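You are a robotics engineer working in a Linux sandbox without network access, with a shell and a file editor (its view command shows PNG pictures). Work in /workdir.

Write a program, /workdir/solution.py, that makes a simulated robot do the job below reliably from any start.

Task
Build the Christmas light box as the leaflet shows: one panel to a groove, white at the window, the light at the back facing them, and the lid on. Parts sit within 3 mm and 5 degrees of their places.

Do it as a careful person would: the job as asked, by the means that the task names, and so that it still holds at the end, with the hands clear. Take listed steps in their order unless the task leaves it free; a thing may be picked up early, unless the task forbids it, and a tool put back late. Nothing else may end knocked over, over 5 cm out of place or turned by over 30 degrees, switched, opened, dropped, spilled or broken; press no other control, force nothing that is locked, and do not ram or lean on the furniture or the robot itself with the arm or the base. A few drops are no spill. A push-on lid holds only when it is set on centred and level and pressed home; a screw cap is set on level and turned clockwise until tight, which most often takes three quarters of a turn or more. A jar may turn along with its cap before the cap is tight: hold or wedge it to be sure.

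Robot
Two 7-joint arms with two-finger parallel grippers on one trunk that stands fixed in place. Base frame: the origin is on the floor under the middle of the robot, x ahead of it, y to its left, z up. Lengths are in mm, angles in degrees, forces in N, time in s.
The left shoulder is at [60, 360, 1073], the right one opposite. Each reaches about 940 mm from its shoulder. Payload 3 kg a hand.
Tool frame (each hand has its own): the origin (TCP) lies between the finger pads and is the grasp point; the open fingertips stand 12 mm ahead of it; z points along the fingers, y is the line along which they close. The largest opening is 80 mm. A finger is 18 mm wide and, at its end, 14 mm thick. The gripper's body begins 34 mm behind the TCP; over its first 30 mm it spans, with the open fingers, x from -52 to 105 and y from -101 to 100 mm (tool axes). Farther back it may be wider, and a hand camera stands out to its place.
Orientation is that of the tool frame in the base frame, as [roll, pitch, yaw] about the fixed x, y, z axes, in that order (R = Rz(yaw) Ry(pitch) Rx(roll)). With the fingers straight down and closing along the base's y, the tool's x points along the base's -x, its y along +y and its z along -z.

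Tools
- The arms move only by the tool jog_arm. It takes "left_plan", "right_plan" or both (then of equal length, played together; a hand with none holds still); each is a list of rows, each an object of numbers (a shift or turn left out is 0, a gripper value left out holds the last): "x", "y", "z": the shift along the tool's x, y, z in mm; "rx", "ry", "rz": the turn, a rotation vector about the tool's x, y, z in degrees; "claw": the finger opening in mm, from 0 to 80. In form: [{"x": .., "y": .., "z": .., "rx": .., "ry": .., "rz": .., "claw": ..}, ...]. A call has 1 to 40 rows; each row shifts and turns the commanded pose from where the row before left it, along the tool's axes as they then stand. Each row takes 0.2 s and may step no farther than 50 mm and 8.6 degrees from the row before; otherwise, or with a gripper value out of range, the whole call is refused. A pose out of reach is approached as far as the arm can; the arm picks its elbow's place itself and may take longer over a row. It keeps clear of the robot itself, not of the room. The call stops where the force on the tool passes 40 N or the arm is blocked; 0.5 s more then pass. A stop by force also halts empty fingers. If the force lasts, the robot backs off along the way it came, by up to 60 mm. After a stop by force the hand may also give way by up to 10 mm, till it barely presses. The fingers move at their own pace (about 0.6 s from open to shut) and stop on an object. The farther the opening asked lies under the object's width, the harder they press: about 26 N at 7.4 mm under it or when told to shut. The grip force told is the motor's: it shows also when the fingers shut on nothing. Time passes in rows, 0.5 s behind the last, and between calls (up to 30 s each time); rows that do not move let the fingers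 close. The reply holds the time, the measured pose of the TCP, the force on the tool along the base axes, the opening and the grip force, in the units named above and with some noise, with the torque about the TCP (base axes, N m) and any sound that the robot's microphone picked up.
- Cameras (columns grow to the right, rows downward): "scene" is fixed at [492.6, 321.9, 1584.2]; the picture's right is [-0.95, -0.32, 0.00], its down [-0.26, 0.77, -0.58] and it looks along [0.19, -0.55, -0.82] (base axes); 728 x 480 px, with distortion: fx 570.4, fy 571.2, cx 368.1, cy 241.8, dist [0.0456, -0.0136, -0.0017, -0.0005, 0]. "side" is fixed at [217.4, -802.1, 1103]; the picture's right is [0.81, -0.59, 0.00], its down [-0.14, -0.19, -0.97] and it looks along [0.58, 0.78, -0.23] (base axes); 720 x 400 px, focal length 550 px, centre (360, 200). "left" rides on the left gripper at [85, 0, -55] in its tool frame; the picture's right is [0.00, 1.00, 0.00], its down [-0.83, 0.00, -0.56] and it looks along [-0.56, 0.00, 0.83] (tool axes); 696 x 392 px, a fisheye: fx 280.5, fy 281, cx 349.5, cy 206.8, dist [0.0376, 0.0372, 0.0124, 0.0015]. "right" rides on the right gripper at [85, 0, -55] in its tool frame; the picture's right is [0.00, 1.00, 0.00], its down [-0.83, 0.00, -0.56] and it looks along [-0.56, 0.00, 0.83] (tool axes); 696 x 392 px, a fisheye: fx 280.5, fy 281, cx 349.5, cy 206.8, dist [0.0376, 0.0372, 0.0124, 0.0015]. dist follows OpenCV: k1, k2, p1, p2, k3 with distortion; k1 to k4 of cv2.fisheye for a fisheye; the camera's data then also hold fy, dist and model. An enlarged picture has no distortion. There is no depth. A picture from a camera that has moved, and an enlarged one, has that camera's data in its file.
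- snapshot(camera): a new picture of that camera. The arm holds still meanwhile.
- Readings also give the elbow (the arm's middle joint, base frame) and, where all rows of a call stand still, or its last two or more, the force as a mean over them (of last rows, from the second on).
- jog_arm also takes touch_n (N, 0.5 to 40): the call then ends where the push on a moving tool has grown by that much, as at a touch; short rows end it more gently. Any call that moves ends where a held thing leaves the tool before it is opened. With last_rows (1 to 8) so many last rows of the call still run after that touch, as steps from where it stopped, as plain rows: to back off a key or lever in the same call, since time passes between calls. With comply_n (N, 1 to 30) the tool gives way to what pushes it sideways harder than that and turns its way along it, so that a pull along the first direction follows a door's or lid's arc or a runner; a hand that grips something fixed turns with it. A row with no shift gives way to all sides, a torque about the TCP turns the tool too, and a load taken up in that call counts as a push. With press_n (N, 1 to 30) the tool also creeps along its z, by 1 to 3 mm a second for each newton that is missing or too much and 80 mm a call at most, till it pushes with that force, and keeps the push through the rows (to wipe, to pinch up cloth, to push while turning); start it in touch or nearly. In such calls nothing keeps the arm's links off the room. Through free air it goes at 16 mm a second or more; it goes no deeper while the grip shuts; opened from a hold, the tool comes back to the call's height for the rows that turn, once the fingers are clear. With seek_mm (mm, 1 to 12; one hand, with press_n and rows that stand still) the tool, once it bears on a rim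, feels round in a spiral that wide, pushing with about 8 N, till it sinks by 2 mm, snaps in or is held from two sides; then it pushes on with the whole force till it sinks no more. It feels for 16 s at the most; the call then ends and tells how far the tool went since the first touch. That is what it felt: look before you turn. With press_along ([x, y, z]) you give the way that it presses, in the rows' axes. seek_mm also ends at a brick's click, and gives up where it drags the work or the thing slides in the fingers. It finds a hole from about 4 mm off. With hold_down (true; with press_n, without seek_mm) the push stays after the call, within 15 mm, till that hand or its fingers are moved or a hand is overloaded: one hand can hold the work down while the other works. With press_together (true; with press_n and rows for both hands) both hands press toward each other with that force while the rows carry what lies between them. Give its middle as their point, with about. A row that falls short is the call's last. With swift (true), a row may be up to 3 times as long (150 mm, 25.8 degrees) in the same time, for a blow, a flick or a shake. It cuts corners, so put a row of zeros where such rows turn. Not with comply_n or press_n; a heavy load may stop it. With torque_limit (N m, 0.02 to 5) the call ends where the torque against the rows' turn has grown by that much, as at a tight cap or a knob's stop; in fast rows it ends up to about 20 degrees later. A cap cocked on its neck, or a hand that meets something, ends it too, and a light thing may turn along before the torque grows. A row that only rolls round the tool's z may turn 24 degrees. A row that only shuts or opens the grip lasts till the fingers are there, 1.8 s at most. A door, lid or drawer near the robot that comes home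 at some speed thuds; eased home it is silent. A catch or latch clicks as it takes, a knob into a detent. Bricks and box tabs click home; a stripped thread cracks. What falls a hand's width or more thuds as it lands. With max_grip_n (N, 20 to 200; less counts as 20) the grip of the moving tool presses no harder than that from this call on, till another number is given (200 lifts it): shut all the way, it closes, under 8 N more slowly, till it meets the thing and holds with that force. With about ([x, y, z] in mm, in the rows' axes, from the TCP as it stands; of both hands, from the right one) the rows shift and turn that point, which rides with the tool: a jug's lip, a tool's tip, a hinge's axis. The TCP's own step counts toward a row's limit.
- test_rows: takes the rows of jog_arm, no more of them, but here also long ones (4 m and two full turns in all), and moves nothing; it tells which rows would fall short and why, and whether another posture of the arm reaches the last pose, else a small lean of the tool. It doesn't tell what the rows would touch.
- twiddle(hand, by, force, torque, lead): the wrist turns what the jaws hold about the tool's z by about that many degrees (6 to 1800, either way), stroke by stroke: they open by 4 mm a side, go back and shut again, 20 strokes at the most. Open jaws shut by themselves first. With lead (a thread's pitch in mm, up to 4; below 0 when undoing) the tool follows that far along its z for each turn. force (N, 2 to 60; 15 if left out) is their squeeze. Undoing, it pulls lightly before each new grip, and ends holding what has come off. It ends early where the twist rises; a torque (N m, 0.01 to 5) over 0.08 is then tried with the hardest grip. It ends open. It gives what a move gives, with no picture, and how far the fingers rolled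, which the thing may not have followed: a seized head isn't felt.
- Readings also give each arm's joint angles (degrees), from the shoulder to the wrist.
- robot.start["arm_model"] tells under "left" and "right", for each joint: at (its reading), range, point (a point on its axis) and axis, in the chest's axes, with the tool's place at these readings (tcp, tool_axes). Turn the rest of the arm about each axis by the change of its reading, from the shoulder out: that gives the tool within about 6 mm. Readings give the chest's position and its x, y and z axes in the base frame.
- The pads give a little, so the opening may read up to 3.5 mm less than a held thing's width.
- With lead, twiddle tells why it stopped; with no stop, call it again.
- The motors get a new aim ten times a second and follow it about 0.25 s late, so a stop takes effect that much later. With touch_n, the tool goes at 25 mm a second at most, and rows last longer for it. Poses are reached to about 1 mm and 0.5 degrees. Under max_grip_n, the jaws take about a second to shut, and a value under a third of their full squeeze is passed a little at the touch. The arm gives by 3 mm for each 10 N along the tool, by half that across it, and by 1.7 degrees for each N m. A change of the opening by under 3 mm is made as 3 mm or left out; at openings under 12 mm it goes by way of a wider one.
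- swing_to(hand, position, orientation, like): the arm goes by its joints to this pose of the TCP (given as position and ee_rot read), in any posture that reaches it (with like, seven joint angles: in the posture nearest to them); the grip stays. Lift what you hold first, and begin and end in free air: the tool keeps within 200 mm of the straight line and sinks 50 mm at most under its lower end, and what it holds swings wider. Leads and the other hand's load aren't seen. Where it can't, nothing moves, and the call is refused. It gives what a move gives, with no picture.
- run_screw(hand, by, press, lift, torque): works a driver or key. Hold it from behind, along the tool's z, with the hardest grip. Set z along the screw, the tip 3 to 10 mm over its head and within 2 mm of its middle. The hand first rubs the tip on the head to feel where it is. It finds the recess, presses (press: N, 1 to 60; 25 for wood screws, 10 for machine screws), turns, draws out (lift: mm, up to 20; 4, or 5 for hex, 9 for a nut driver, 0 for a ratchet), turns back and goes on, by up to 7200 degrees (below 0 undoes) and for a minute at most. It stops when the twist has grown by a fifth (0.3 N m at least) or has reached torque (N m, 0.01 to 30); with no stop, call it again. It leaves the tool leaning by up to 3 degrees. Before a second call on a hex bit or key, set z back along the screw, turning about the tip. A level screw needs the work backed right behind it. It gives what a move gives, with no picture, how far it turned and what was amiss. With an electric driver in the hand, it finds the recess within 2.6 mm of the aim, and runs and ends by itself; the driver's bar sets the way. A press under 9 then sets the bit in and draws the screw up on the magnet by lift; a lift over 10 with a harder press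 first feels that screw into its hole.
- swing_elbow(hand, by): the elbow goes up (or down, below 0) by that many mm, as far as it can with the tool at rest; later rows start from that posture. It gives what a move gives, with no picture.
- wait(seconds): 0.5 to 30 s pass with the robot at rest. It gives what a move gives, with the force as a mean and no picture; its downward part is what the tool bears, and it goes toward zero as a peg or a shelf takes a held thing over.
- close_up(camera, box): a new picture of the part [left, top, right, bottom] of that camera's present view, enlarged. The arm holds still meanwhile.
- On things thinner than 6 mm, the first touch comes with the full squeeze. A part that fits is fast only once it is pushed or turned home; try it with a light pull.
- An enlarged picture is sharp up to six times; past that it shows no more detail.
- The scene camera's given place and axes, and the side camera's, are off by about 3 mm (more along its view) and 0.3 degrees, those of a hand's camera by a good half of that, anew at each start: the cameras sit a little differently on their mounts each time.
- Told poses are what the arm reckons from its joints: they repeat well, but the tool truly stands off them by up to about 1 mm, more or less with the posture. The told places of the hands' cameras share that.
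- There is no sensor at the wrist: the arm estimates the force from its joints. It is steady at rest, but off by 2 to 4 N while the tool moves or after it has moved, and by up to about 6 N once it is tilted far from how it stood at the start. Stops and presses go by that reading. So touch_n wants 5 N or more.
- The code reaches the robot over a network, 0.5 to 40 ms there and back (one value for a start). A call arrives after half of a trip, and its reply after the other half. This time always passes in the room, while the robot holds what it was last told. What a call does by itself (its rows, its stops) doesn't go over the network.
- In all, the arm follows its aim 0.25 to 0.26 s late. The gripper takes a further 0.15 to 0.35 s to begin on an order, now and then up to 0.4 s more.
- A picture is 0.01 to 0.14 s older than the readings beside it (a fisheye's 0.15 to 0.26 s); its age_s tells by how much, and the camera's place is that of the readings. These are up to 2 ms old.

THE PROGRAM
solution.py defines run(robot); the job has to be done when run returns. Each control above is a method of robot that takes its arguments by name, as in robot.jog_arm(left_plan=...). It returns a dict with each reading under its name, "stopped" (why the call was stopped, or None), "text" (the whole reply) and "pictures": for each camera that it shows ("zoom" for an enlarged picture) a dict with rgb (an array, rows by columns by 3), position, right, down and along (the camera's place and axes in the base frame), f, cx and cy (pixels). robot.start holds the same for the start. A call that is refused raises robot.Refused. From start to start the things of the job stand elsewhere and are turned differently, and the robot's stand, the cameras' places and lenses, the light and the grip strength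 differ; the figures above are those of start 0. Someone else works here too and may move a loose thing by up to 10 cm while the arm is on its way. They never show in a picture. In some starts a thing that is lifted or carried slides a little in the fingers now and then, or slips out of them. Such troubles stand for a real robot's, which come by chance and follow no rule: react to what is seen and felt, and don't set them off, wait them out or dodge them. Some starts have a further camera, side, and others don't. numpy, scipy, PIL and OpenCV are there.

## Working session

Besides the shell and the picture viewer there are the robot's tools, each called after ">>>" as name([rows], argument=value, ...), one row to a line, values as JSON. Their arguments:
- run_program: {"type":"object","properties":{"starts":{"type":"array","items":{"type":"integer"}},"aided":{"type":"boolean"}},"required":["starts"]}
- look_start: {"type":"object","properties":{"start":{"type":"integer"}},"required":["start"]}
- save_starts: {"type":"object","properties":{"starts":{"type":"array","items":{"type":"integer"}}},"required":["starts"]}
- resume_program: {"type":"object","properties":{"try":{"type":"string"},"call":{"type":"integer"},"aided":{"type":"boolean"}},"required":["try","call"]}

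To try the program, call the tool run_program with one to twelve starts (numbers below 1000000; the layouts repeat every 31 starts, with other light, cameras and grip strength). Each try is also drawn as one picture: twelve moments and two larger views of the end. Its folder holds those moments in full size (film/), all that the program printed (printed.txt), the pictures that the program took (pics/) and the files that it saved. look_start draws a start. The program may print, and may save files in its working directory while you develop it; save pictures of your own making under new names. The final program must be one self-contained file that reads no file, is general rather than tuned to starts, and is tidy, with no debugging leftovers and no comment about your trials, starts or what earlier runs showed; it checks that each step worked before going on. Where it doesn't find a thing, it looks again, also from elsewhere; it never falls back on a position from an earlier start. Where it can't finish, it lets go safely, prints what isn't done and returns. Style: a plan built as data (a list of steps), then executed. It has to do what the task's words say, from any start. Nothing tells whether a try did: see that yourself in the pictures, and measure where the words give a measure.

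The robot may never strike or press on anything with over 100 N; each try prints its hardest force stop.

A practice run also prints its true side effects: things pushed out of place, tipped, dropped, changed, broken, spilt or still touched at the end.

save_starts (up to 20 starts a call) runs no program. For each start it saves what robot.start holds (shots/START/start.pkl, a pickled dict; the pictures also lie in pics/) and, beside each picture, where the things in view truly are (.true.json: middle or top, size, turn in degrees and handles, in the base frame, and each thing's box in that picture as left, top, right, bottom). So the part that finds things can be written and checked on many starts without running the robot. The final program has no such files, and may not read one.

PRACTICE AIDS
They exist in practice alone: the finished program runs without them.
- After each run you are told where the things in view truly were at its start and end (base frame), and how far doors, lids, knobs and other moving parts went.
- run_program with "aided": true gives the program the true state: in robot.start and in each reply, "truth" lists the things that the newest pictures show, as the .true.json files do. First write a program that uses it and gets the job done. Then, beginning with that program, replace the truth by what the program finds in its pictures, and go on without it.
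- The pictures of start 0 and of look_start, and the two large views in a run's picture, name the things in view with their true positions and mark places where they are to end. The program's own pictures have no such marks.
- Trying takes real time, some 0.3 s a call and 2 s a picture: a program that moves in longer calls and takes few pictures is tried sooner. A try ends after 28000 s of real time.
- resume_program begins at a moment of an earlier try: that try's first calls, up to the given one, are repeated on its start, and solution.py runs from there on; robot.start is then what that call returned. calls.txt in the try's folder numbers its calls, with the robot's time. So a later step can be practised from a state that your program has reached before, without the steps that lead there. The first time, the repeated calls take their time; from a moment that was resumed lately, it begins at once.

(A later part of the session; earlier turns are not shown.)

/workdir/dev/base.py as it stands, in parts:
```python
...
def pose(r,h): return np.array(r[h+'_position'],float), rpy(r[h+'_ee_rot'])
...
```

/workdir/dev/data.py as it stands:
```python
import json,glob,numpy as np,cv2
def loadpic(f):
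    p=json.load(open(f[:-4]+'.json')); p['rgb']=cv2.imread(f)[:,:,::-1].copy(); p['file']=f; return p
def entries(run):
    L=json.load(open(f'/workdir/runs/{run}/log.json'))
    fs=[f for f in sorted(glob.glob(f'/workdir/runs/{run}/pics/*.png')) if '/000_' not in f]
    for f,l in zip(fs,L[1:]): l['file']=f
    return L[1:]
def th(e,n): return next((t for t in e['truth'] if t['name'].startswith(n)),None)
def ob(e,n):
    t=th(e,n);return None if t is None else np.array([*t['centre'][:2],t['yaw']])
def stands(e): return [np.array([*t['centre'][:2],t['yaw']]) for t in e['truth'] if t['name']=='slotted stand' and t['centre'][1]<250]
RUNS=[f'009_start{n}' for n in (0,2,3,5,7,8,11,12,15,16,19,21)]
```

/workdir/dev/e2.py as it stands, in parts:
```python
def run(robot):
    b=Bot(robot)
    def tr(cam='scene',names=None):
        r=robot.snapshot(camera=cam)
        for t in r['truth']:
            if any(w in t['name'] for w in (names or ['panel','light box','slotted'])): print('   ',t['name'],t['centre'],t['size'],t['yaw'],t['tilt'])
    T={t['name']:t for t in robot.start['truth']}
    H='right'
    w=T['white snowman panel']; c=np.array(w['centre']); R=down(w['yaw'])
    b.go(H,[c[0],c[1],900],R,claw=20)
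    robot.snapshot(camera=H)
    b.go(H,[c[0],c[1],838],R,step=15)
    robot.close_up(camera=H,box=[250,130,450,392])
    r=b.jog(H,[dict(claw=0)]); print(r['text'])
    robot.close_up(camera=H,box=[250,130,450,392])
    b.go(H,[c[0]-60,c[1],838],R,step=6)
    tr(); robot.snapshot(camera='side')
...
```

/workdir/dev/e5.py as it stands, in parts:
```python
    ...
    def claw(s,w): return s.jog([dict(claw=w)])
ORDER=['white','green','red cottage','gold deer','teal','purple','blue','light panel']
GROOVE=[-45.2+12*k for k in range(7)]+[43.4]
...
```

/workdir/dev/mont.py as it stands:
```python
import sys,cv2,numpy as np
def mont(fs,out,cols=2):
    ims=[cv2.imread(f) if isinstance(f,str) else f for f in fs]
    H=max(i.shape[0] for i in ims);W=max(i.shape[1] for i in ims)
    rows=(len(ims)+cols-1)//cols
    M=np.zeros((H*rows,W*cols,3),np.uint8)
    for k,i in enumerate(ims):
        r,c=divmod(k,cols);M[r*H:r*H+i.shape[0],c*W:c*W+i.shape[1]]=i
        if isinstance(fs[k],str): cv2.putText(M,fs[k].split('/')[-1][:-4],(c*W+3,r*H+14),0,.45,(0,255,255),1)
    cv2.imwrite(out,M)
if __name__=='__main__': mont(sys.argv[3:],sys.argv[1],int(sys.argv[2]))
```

View /workdir/w/a.png

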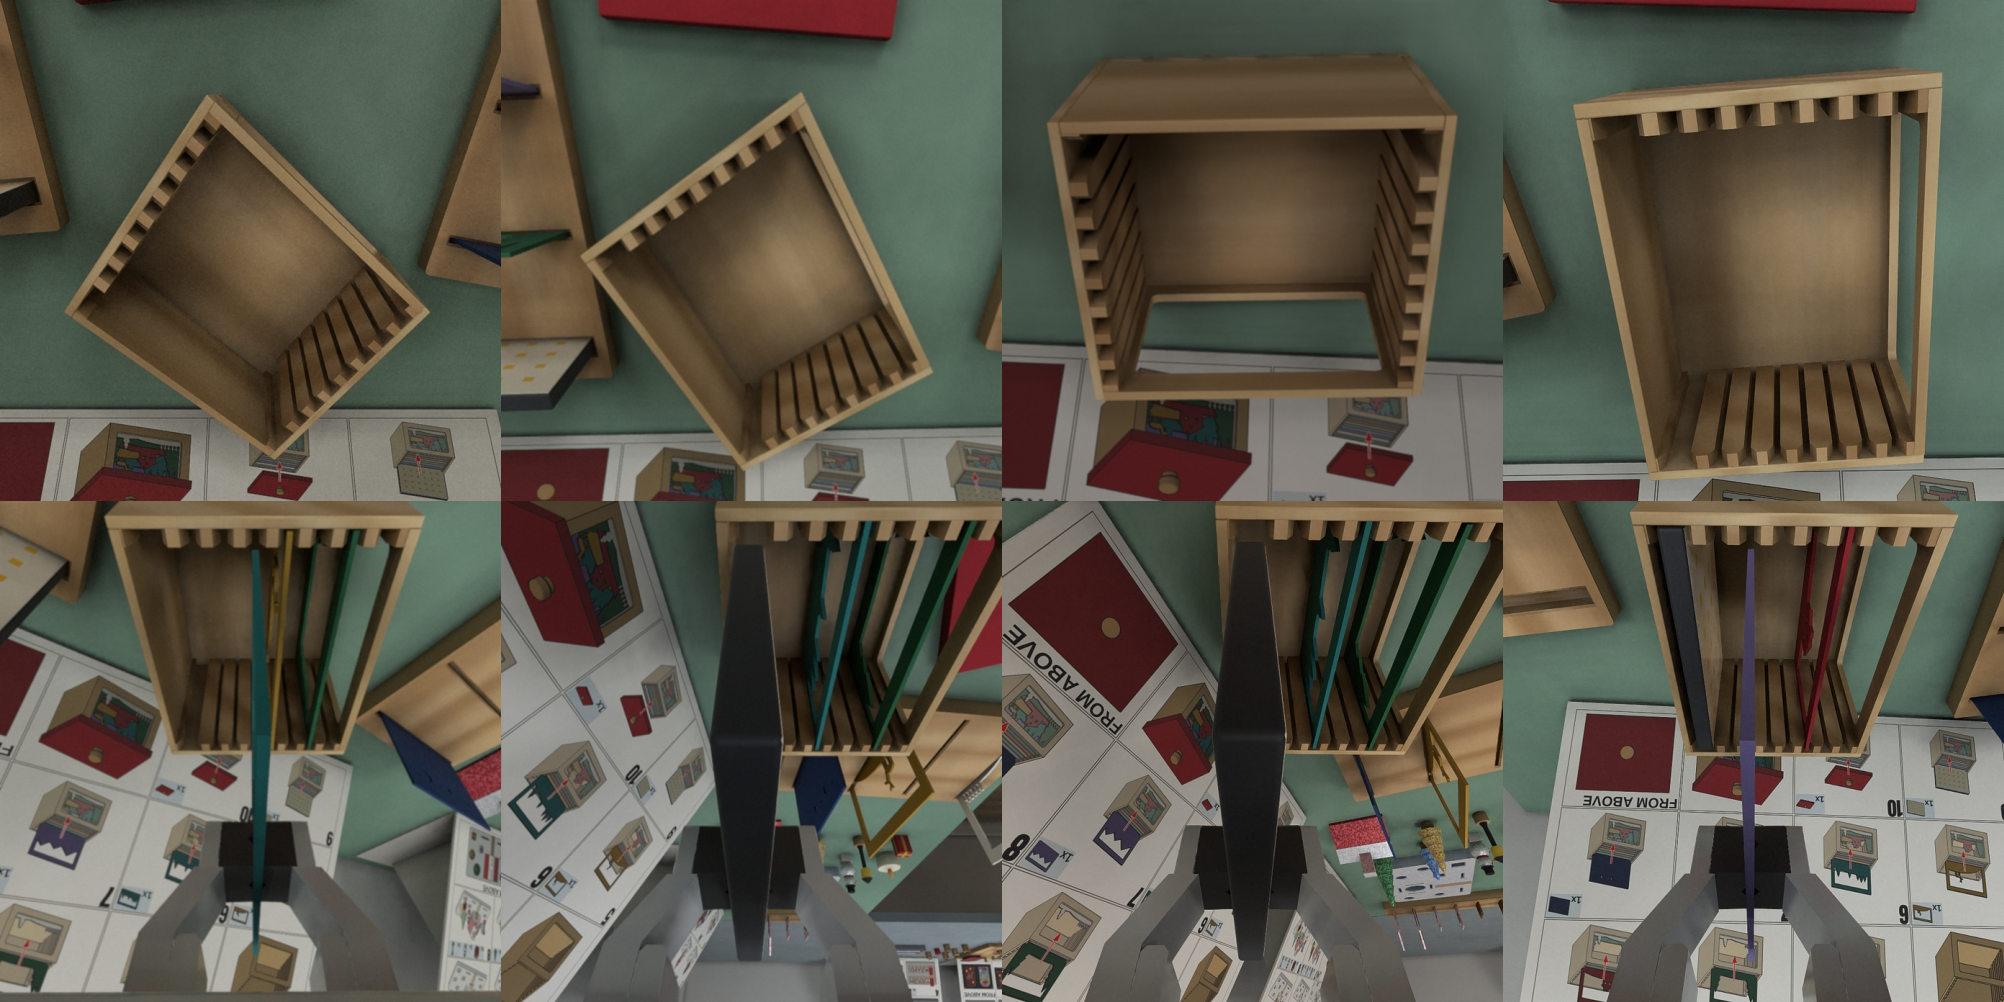

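```bash
cd /workdir; python3 - <<'E'
import sys;sys.path.insert(0,'dev')
from data import *
from mont import mont
ims=[]
for r in RUNS:
    for e in entries(r):
        if e['tag'].startswith('hover') and 'light' not in e['tag']:
            p=loadpic(e['file']);c=int(p['cx']);im=p['rgb'][30:696,c-32:c+32,::-1]
            im=cv2.resize(im,(80,1332),interpolation=cv2.INTER_CUBIC);im=np.clip(im*1.5,0,255).astype(np.uint8);cv2.putText(im,r[9:],(2,14),0,.5,(255,255,255));ims.append(im)
print({k:v for k,v in p.items() if k!='rgb'})
mont(ims,'w/a.png',len(ims))
E
```

```text
{'position': [690.1, -186.9, 968.7], 'right': [-0.0764, 0.9971, -0.0054], 'down': [0.6643, 0.0549, 0.7454], 'along': [0.7435, 0.0533, -0.6666], 'f': 452.0, 'cx': 346.6, 'cy': 325.3, 'age_s': 0.235, 'file': '/workdir/runs/009_start21/pics/056_zoom.png'}
```

View /workdir/w/a.png

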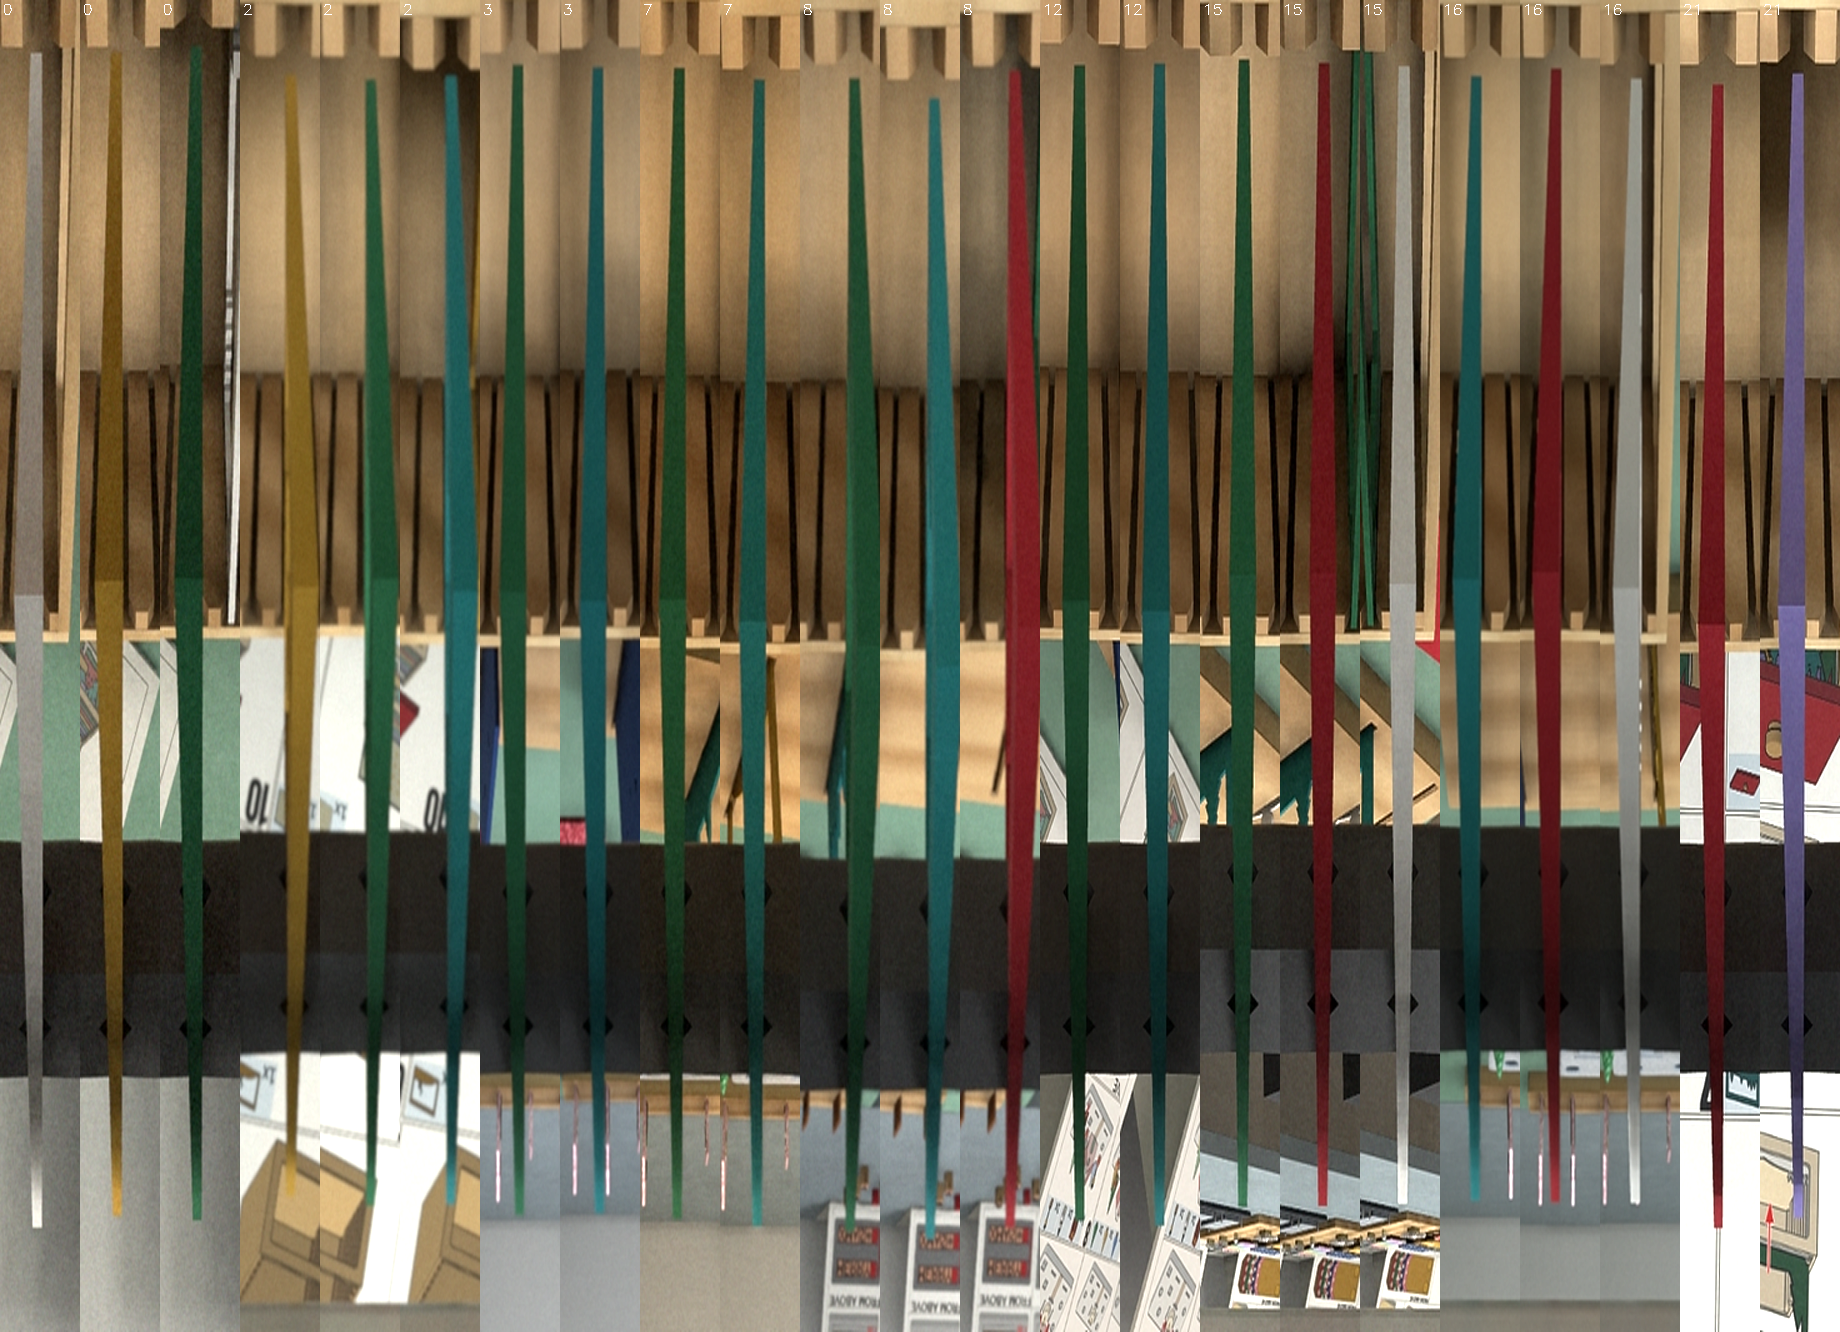

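```bash
cd /workdir; cat > dev/s1.py <<'E'
"""Builds the Christmas light box: eight panels into their grooves, then the lid.

Lengths are in mm, angles in degrees. A flat pose is (x, y, yaw) on the table. In a thing's
own frame x runs along its width and y towards its back.
"""
from collections import namedtuple

import cv2
import numpy as np
from scipy import ndimage
from scipy.optimize import linear_sum_assignment
from scipy.spatial.transform import Rotation

# ---------------------------------------------------------------------------- the kit

TABLE_Z = 740.0
RIM_Z = 838.0
HALF_INSIDE = 62.5
PANEL_WIDTH, PANEL_HEIGHT = 124.0, 92.0
PANEL_TOP = 839.0                       # of a panel in its stand
SLOTS = (-99.0, -33.0, 33.0, 99.0)      # along a stand

# A colour is (ln R/G, ln B/G), less that of the table.
WOOD, RED = (0.41, -0.15), (1.45, 0.28)

Panel = namedtuple("Panel", "name colour groove thickness")
PANELS = [                              # the leaflet's order, from the window to the back
    Panel("white snowman", (0.24, 0.10), -45.2, 2.0),
    Panel("green fir", (-0.55, -0.33), -33.2, 2.0),
    Panel("red cottage", (1.35, 0.20), -21.2, 2.0),
    Panel("gold deer", (0.51, -0.95), -9.2, 2.0),
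    Panel("teal forest", (-0.70, 0.09), 2.8, 2.0),
    Panel("purple mountain", (0.35, 0.48), 14.8, 2.0),
    Panel("blue sky", (-0.20, 0.65), 26.8, 2.0),
    Panel("light", (0.19, 0.16), 43.4, 10.0),
]


def rectangle(width, depth):
    """The four sides of a rectangle about the origin."""
    corners = np.array([(1, 1), (-1, 1), (-1, -1), (1, -1)]) * (width / 2, depth / 2)
    return np.stack([corners, np.roll(corners, -1, 0)], 1)


def rib_lines():
    """The edges of the ribs' tops, which tell the case's front from its back."""
    lines = []
    for side in (-1, 1):
        root, tip = side * HALF_INSIDE, side * (HALF_INSIDE - 6)
        for panel in PANELS[:7]:
            near, far = panel.groove + 3.85, panel.groove + 8.15
            lines += [[(root, near), (tip, near)], [(tip, near), (tip, far)], [(tip, far), (root, far)]]
    return np.array(lines)


Shape = namedtuple("Shape", "size top lines colour")
RIM = Shape((133, 112), RIM_Z, np.vstack([rectangle(133, 112), rectangle(125, 104)]), WOOD)
CASE = RIM._replace(lines=np.vstack([RIM.lines, rib_lines()]))
STAND = Shape((142, 240), 760.0, rectangle(142, 240), WOOD)
LID = Shape((141, 120), 752.0, rectangle(141, 120), RED)

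# ---------------------------------------------------------------------------- geometry


def turn(vector):
    return Rotation.from_rotvec(np.asarray(vector, float), degrees=True).as_matrix()


def turn_between(first, second):
    """The rotation vector, in the first frame's axes, that leads to the second."""
    return Rotation.from_matrix(first.T @ second).as_rotvec(degrees=True)


def down(yaw, tilt=0.0):
    """Axes with z downward and x towards yaw; tilt lowers the +x side."""
    return turn([0, 0, yaw]) @ np.diag([1.0, -1.0, -1.0]) @ turn([0, -tilt, 0])


def yaw_of(axes):
    return np.degrees(np.arctan2(axes[1, 0], axes[0, 0]))


def wrap(angle, period=360.0):
    return (angle + period / 2) % period - period / 2


def on(pose, x, y, z):
    """Points of a thing's own frame in the base frame; everything broadcasts."""
    c, s = np.cos(np.radians(pose[2])), np.sin(np.radians(pose[2]))
    return np.stack(np.broadcast_arrays(pose[0] + c * x - s * y, pose[1] + s * x + c * y, z), -1)


def along_lines(lines, spacing):
    """Evenly spread points on these lines, each with its line's direction."""
    points, directions = [], []
    for start, end in lines:
        length = np.linalg.norm(end - start)
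        count = max(1, round(length / spacing))
        points.append(start + np.outer((np.arange(count) + 0.5) / count, end - start))
        directions.append(np.tile((end - start) / length, (count, 1)))
    return np.vstack(points), np.vstack(directions)


# ---------------------------------------------------------------------------- seeing


class View:
    """A picture from the hand's camera, with the hand as it stood."""

    def __init__(self, picture, position, axes, opening):
        self.image = cv2.GaussianBlur(np.asarray(picture["rgb"], np.float32), (0, 0), 0.7)
        self.origin = np.array(picture["position"], float)
        self.frame = np.array([picture[k] for k in ("right", "down", "along")], float)
        self.focal = np.array([picture["f"], picture.get("fy", picture["f"])])
        self.centre = np.array([picture["cx"], picture["cy"]])
        self.fisheye = picture["dist"] if picture.get("model") == "fisheye" else None
        self.position, self.axes, self.opening = position, axes, opening

    def project(self, points):
        ray = (points - self.origin) @ self.frame.T
        if self.fisheye is None:
            scale = 1 / np.maximum(ray[..., 2], 1e-3)
        else:
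            radius = np.hypot(ray[..., 0], ray[..., 1]) + 1e-9
            angle = np.arctan2(radius, ray[..., 2])
            scale = angle * np.polyval([*self.fisheye[::-1], 1], angle ** 2) / radius
        return ray[..., :2] * scale[..., None] * self.focal + self.centre

    def shows(self, points):
        """Whether the points lie in the picture and are not behind the gripper."""
        pixels = self.project(points)
        inside = (pixels > 3).all(-1) & (pixels < np.array(self.image.shape[1::-1]) - 4).all(-1)
        if self.fisheye is not None:
            inside &= np.linalg.norm(pixels - self.centre, axis=-1) < 335
        eye = (self.origin - self.position) @ self.axes
        ray = (points - self.origin) @ self.axes
        hit = eye + ray * ((10 - eye[0]) / np.minimum(ray[..., :1], -1e-6))    # on the fingers' flank
        finger = (hit[..., 2] < 16) & (np.abs(hit[..., 1]) < self.opening / 2 + 20 + np.maximum(0, -hit[..., 2]))
        return inside & ~finger & (hit[..., 2] > -26)

    def read(self, pixels):
        flat = pixels.reshape(-1, pixels.shape[-2], 2).astype(np.float32)
        colours = cv2.remap(self.image, flat, None, cv2.INTER_LINEAR, borderMode=cv2.BORDER_REPLICATE)
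        return colours.reshape(*pixels.shape[:-1], 3)

    def colours(self, points):
        return self.read(self.project(points))


def chroma(colours):
    logs = np.log(colours + 2)
    return logs[..., ::2] - logs[..., 1:2]


def likeness(colours, table, colour, spread=0.12):
    """From 0 to 1: how well these pixels match one of the kit's colours."""
    miss = np.linalg.norm(chroma(colours) - table - colour, axis=-1)
    return np.exp(-0.5 * (miss / (spread + 0.15 * np.linalg.norm(colour))) ** 2)


def level_grid(centre, half, step, z):
    xs, ys = (centre[i] + step * np.arange(-round(half[i] / step), round(half[i] / step) + 1) for i in (0, 1))
    return np.stack(np.broadcast_arrays(xs[:, None], ys, z), -1)


def table_colour(views, centre, half):
    """The chroma of the green table top in this light."""
    grid = level_grid(centre, half, 5, TABLE_Z)
    seen = np.vstack([chroma(view.colours(grid))[view.shows(grid)] for view in views])
    return np.median(seen[(seen[:, 0] < -0.08) & (seen[:, 0] > -0.45) & (seen[:, 1] < 0.05)], 0)


def search(views, shape, centre, half, yaws, step, table=None):
    """Scores every place within half of centre by how well the shape's top edges fit the views.

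    With the table's colour given, the shape's own colour counts as well. Returns the
    best flat pose at each place, and its score.
    """
    reach = round(np.hypot(*shape.size) / 2 / step) + 3
    grid = level_grid(centre, np.array(half) + reach * step, step, shape.top)
    field, count = np.zeros((*grid.shape[:2], 3), np.float32), np.zeros(grid.shape[:2], np.float32)
    for view in views:
        colours, shown = view.colours(grid), view.shows(grid)
        dx, dy = np.gradient(np.sqrt(colours), axis=(0, 1))
        doubled = np.stack([(dx * dx - dy * dy).sum(-1), 2 * (dx * dy).sum(-1)], -1)   # twice the edge's angle
        strength = np.linalg.norm(doubled, axis=-1, keepdims=True) + 1e-9
        field[..., :2] += doubled / (strength + 0.3 * np.sqrt(strength * step)) * shown[..., None]
        if table is not None:
            field[..., 2] += likeness(colours, table, shape.colour) * shown
        count += shown
    field /= np.maximum(count, (len(views) + 1) / 2)[..., None]

    points, directions = along_lines(shape.lines, step / 2)
    band = along_lines(rectangle(*np.subtract(shape.size, 5)), step / 2)[0]
    scores = []
    for yaw in yaws:
        kernel = np.zeros((2 * reach + 1, 2 * reach + 1, 3), np.float32)
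        normal = 2 * (np.arctan2(directions[:, 1], directions[:, 0]) + np.radians(yaw + 90))
        for channel, spots, weight in ((0, points, np.cos(normal)), (1, points, np.sin(normal)), (2, band, 0.5)):
            cells = np.round(on((0, 0, yaw), *spots.T, 0) / step).astype(int) + reach
            np.add.at(kernel, (cells[:, 0], cells[:, 1], channel), weight / len(spots))
        scores.append(cv2.matchTemplate(field, kernel, cv2.TM_CCORR))
    poses = grid[reach:-reach, reach:-reach].copy()
    poses[..., 2] = np.asarray(yaws)[np.argmax(scores, 0)]
    return poses.reshape(-1, 3), np.max(scores, 0).ravel()


def nearest_edges(view, points, directions, reach):
    """For each point of an outline, the picture's strongest edge across it within reach pixels.

    Returns the pixels found, the outline's normals there and a weight from 0 to 1.
    """
    pixels = view.project(points)
    tangents = view.project(points + 0.1 * directions) - pixels
    tangents /= np.linalg.norm(tangents, axis=-1, keepdims=True) + 1e-12
    normals = tangents[:, ::-1] * (1, -1)
    offsets = np.arange(-reach - 1, reach + 1.1, 0.5)
    across = pixels[:, None] + offsets[:, None] * normals[:, None]
    profile = sum(view.read(across + shift * tangents[:, None]) for shift in (-1, 0, 1)) / 3
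    slope = np.linalg.norm(profile[:, 2:] - profile[:, :-2], axis=-1)
    before, peak, after = slope[:, :-2], slope[:, 1:-1], slope[:, 2:]
    merit = peak * (peak >= before) * (peak >= after) * np.exp(-(offsets[2:-2] / reach) ** 2)
    best = (np.arange(len(points)), merit.argmax(1))
    bend = np.maximum(2 * peak - before - after, 1e-6)[best]
    offset = offsets[2:-2][best[1]] + 0.25 * np.clip((after - before)[best] / bend, -1, 1)
    weight = np.clip((peak[best] - 2) / 6, 0, 1) * (merit[best] > 0)
    return pixels + offset[:, None] * normals, normals, weight


def adjust(misses, weight, values, guess, doubt):
    """Robust least squares: brings misses(values), in pixels, to zero near the guess."""
    for scale in (2.0, 1.0, 0.6, 0.6):
        miss = misses(values)
        slopes = np.stack([(misses(values + 1e-3 * unit) - miss) / 1e-3 for unit in np.diag(doubt)], 1)
        weighted = slopes.T * weight / (1 + (miss / scale) ** 2)
        values = values - doubt * np.linalg.solve(weighted @ slopes + np.eye(len(values)),
                                                  weighted @ miss + (values - guess) / doubt)
    return values


def fit_top(views, shape, pose, z=None, doubt_z=2.0):
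    """Fits the shape's top edges to the views. Returns the flat pose, the top's height and the share that fits."""
    spots, directions = along_lines(shape.lines, 2.5)
    guess = values = np.array([*pose, shape.top if z is None else z], float)
    doubt = np.array([5, 5, 3, doubt_z])

    def place(v):
        return on(v, *spots.T, v[3])

    for reach in (3.5, 2.5, 1.5):
        points = place(values)
        found = [nearest_edges(view, points, on((0, 0, values[2]), *directions.T, 0), reach) for view in views]
        shown = np.concatenate([view.shows(points) for view in views])
        weight = np.concatenate([edges[2] for edges in found]) * shown

        def misses(v):
            return np.concatenate([((view.project(place(v)) - pixels) * normals).sum(1)
                                   for view, (pixels, normals, _) in zip(views, found)])

        values = adjust(misses, weight, values, guess, doubt)
    share = (weight * (np.abs(misses(values)) < 0.8)).sum() / max(shown.sum(), 0.3 * len(shown))
    return values[:3], values[3], share


def track(views, shape, pose, half=12, swing=4):
    """Finds the shape near where it was last seen."""
    poses, scores = search(views, shape, pose, (half, half), pose[2] + np.arange(-swing, swing + 0.1), 0.7)
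    return fit_top(views, shape, poses[scores.argmax()])
E
cat > dev/t1.py <<'E'
import sys,time;sys.path.insert(0,'dev')
from data import *
from s1 import *
np.set_printoptions(precision=2,suppress=True,linewidth=200)
def view(e):
    r=e['r'];return View(loadpic(e['file']),np.array(r['right_position']),Rotation.from_euler('xyz',r['right_ee_rot'],degrees=True).as_matrix(),r['right_width'])
def err(a,b,per=180): d=a-b;d[2]=wrap(d[2],per);return d
if __name__=='__main__':
  for r in RUNS:
    E=entries(r);S=[e for e in E if e['tag']=='survey'];e=S[-1];V=[view(x) for x in S];t0=time.time()
    C,H=(730,-170),(220,370);tb=table_colour(V,C,H);out=[]
    for shape,n,tr,yaws in((STAND,2,stands(e),np.arange(-180,0,2)),(LID,1,[ob(e,'red light')],np.arange(0,180,3)),(RIM,1,[ob(e,'light box case')],np.arange(0,180,2))):
        P,s=search(V,shape,C,H,yaws,2,tb);txt=''
        for i in range(n+1):
            j=s.argmax();p=P[j];sc=s[j];s=np.where(np.linalg.norm(P[:,:2]-p[:2],axis=1)<(130 if n==2 else 25),-1,s)
            if i==n: txt+='next %.2f'%sc;break
            q,z,sh=fit_top(V,shape,p,doubt_z=5);t=min(tr,key=lambda o:np.hypot(*(o-q)[:2]))
            txt+='%.2f %s z%.1f f%.2f '%(sc,err(q,t).round(1),z,sh)
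        out.append(txt)
    print(r[9:],'%.1fs'%(time.time()-t0),*out,sep=' | ')
E
python3 dev/t1.py
```

```text
0 | 3.0s | 0.88 [-0.7 -1.9  0.1] z763.9 f0.85 0.87 [-1.4 -2.7  0. ] z762.1 f0.82 next 0.53 | 1.08 [-1.5 -2.6 -0.2] z755.9 f0.83 next 0.67 | 0.96 [-2.6 -2.1 -0.2] z840.1 f0.78 next 0.56
2 | 3.0s | 0.77 [0.3 0.2 0.3] z756.6 f0.72 0.75 [ 0.1 -0.4 -0.3] z758.6 f0.57 next 0.52 | 1.00 [ 0.2 -0.9  0.4] z750.9 f0.82 next 0.56 | 0.92 [ 0.6  0.1 -0.4] z834.1 f0.72 next 0.55
3 | 3.0s | 0.84 [-0.7 -1.  -0.4] z761.3 f0.65 0.79 [-2.1 -1.7 -0.1] z760.9 f0.66 next 0.56 | 1.09 [-0.7 -1.2 -0.1] z753.3 f0.82 next 0.65 | 0.97 [-1.3 -1.6  0. ] z839.1 f0.80 next 0.59
5 | 3.0s | 0.86 [-2.  -0.5 -0. ] z763.8 f0.84 0.67 [-2.9 -1.9 -0.2] z764.6 f0.75 next 0.54 | 1.06 [-3.1 -1.4  0.1] z757.5 f0.90 next 0.60 | 0.90 [-3.2 -0.4 -0.2] z841.7 f0.86 next 0.57
7 | 2.9s | 0.84 [-1.1 -0.9 -0.1] z761.0 f0.81 0.82 [-2.3 -1.5 -0.6] z759.7 f0.74 next 0.57 | 1.10 [-1.6 -0.8 -0.6] z752.9 f0.98 next 0.71 | 1.02 [-1.3 -0.7  0.3] z838.4 f0.87 next 0.63
8 | 3.0s | 0.79 [-1.1  2.2 -0.3] z762.4 f0.52 0.69 [ 2.   1.7 -0.7] z763.2 f0.52 next 0.54 | 1.03 [1.5 2.8 0.6] z754.4 f0.55 next 0.60 | 0.92 [ 0.9  2.9 -0.1] z841.1 f0.62 next 0.58
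11 | 3.0s | 0.80 [-4.8 -0.7 -0.5] z763.2 f0.66 0.75 [-3.2 -1.6 -0.6] z764.9 f0.67 next 0.60 | 1.08 [-3.1 -1.6  0.1] z755.0 f0.79 next 0.65 | 0.90 [-4.  -0.9 -0.1] z841.1 f0.65 next 0.58
12 | 2.9s | 0.77 [-1.3 -2.2  0.4] z763.4 f0.76 0.76 [-1.3 -2.3 -0.3] z762.4 f0.77 next 0.58 | 1.13 [-1.4 -1.5  0.1] z756.1 f0.98 next 0.61 | 1.01 [-1.5 -1.9 -0.4] z840.1 f0.94 next 0.63
15 | 2.9s | 0.88 [-3.1  0.3 -0.1] z759.8 f0.82 0.86 [-3.3 -0.8 -0.3] z758.3 f0.83 next 0.58 | 1.09 [-3.2 -0.1  0.3] z752.4 f0.98 next 0.60 | 0.99 [-2.6 -0.9 -0.1] z836.9 f0.95 next 0.57
16 | 3.0s | 0.82 [-2.7 -1.6 -0.4] z757.2 f0.76 0.80 [-1.2 -1.6 -0.6] z758.2 f0.74 next 0.56 | 1.04 [-1.3 -1.1 -0.5] z750.3 f0.94 next 0.61 | 0.90 [-0.7 -2.2 -0.2] z835.6 f0.82 next 0.55
19 | 3.0s | 0.80 [-0.3 -3.6 -0.3] z757.0 f0.82 0.75 [23.8  1.1 -0.3] z758.6 f0.69 next 0.55 | 0.95 [-0.6 -3.9  0.1] z749.9 f0.83 next 0.53 | 0.93 [-0.2 -3.6  0. ] z835.1 f0.75 next 0.55
21 | 3.2s | 0.86 [ 1.1 -0.9 -0. ] z762.2 f0.80 0.81 [-0.5 -1.4  0.2] z761.9 f0.77 next 0.58 | 1.11 [-0.5 -1.3  0.6] z754.8 f0.91 next 0.62 | 1.02 [ 0.2 -1.   0.2] z839.8 f0.91 next 0.64
```

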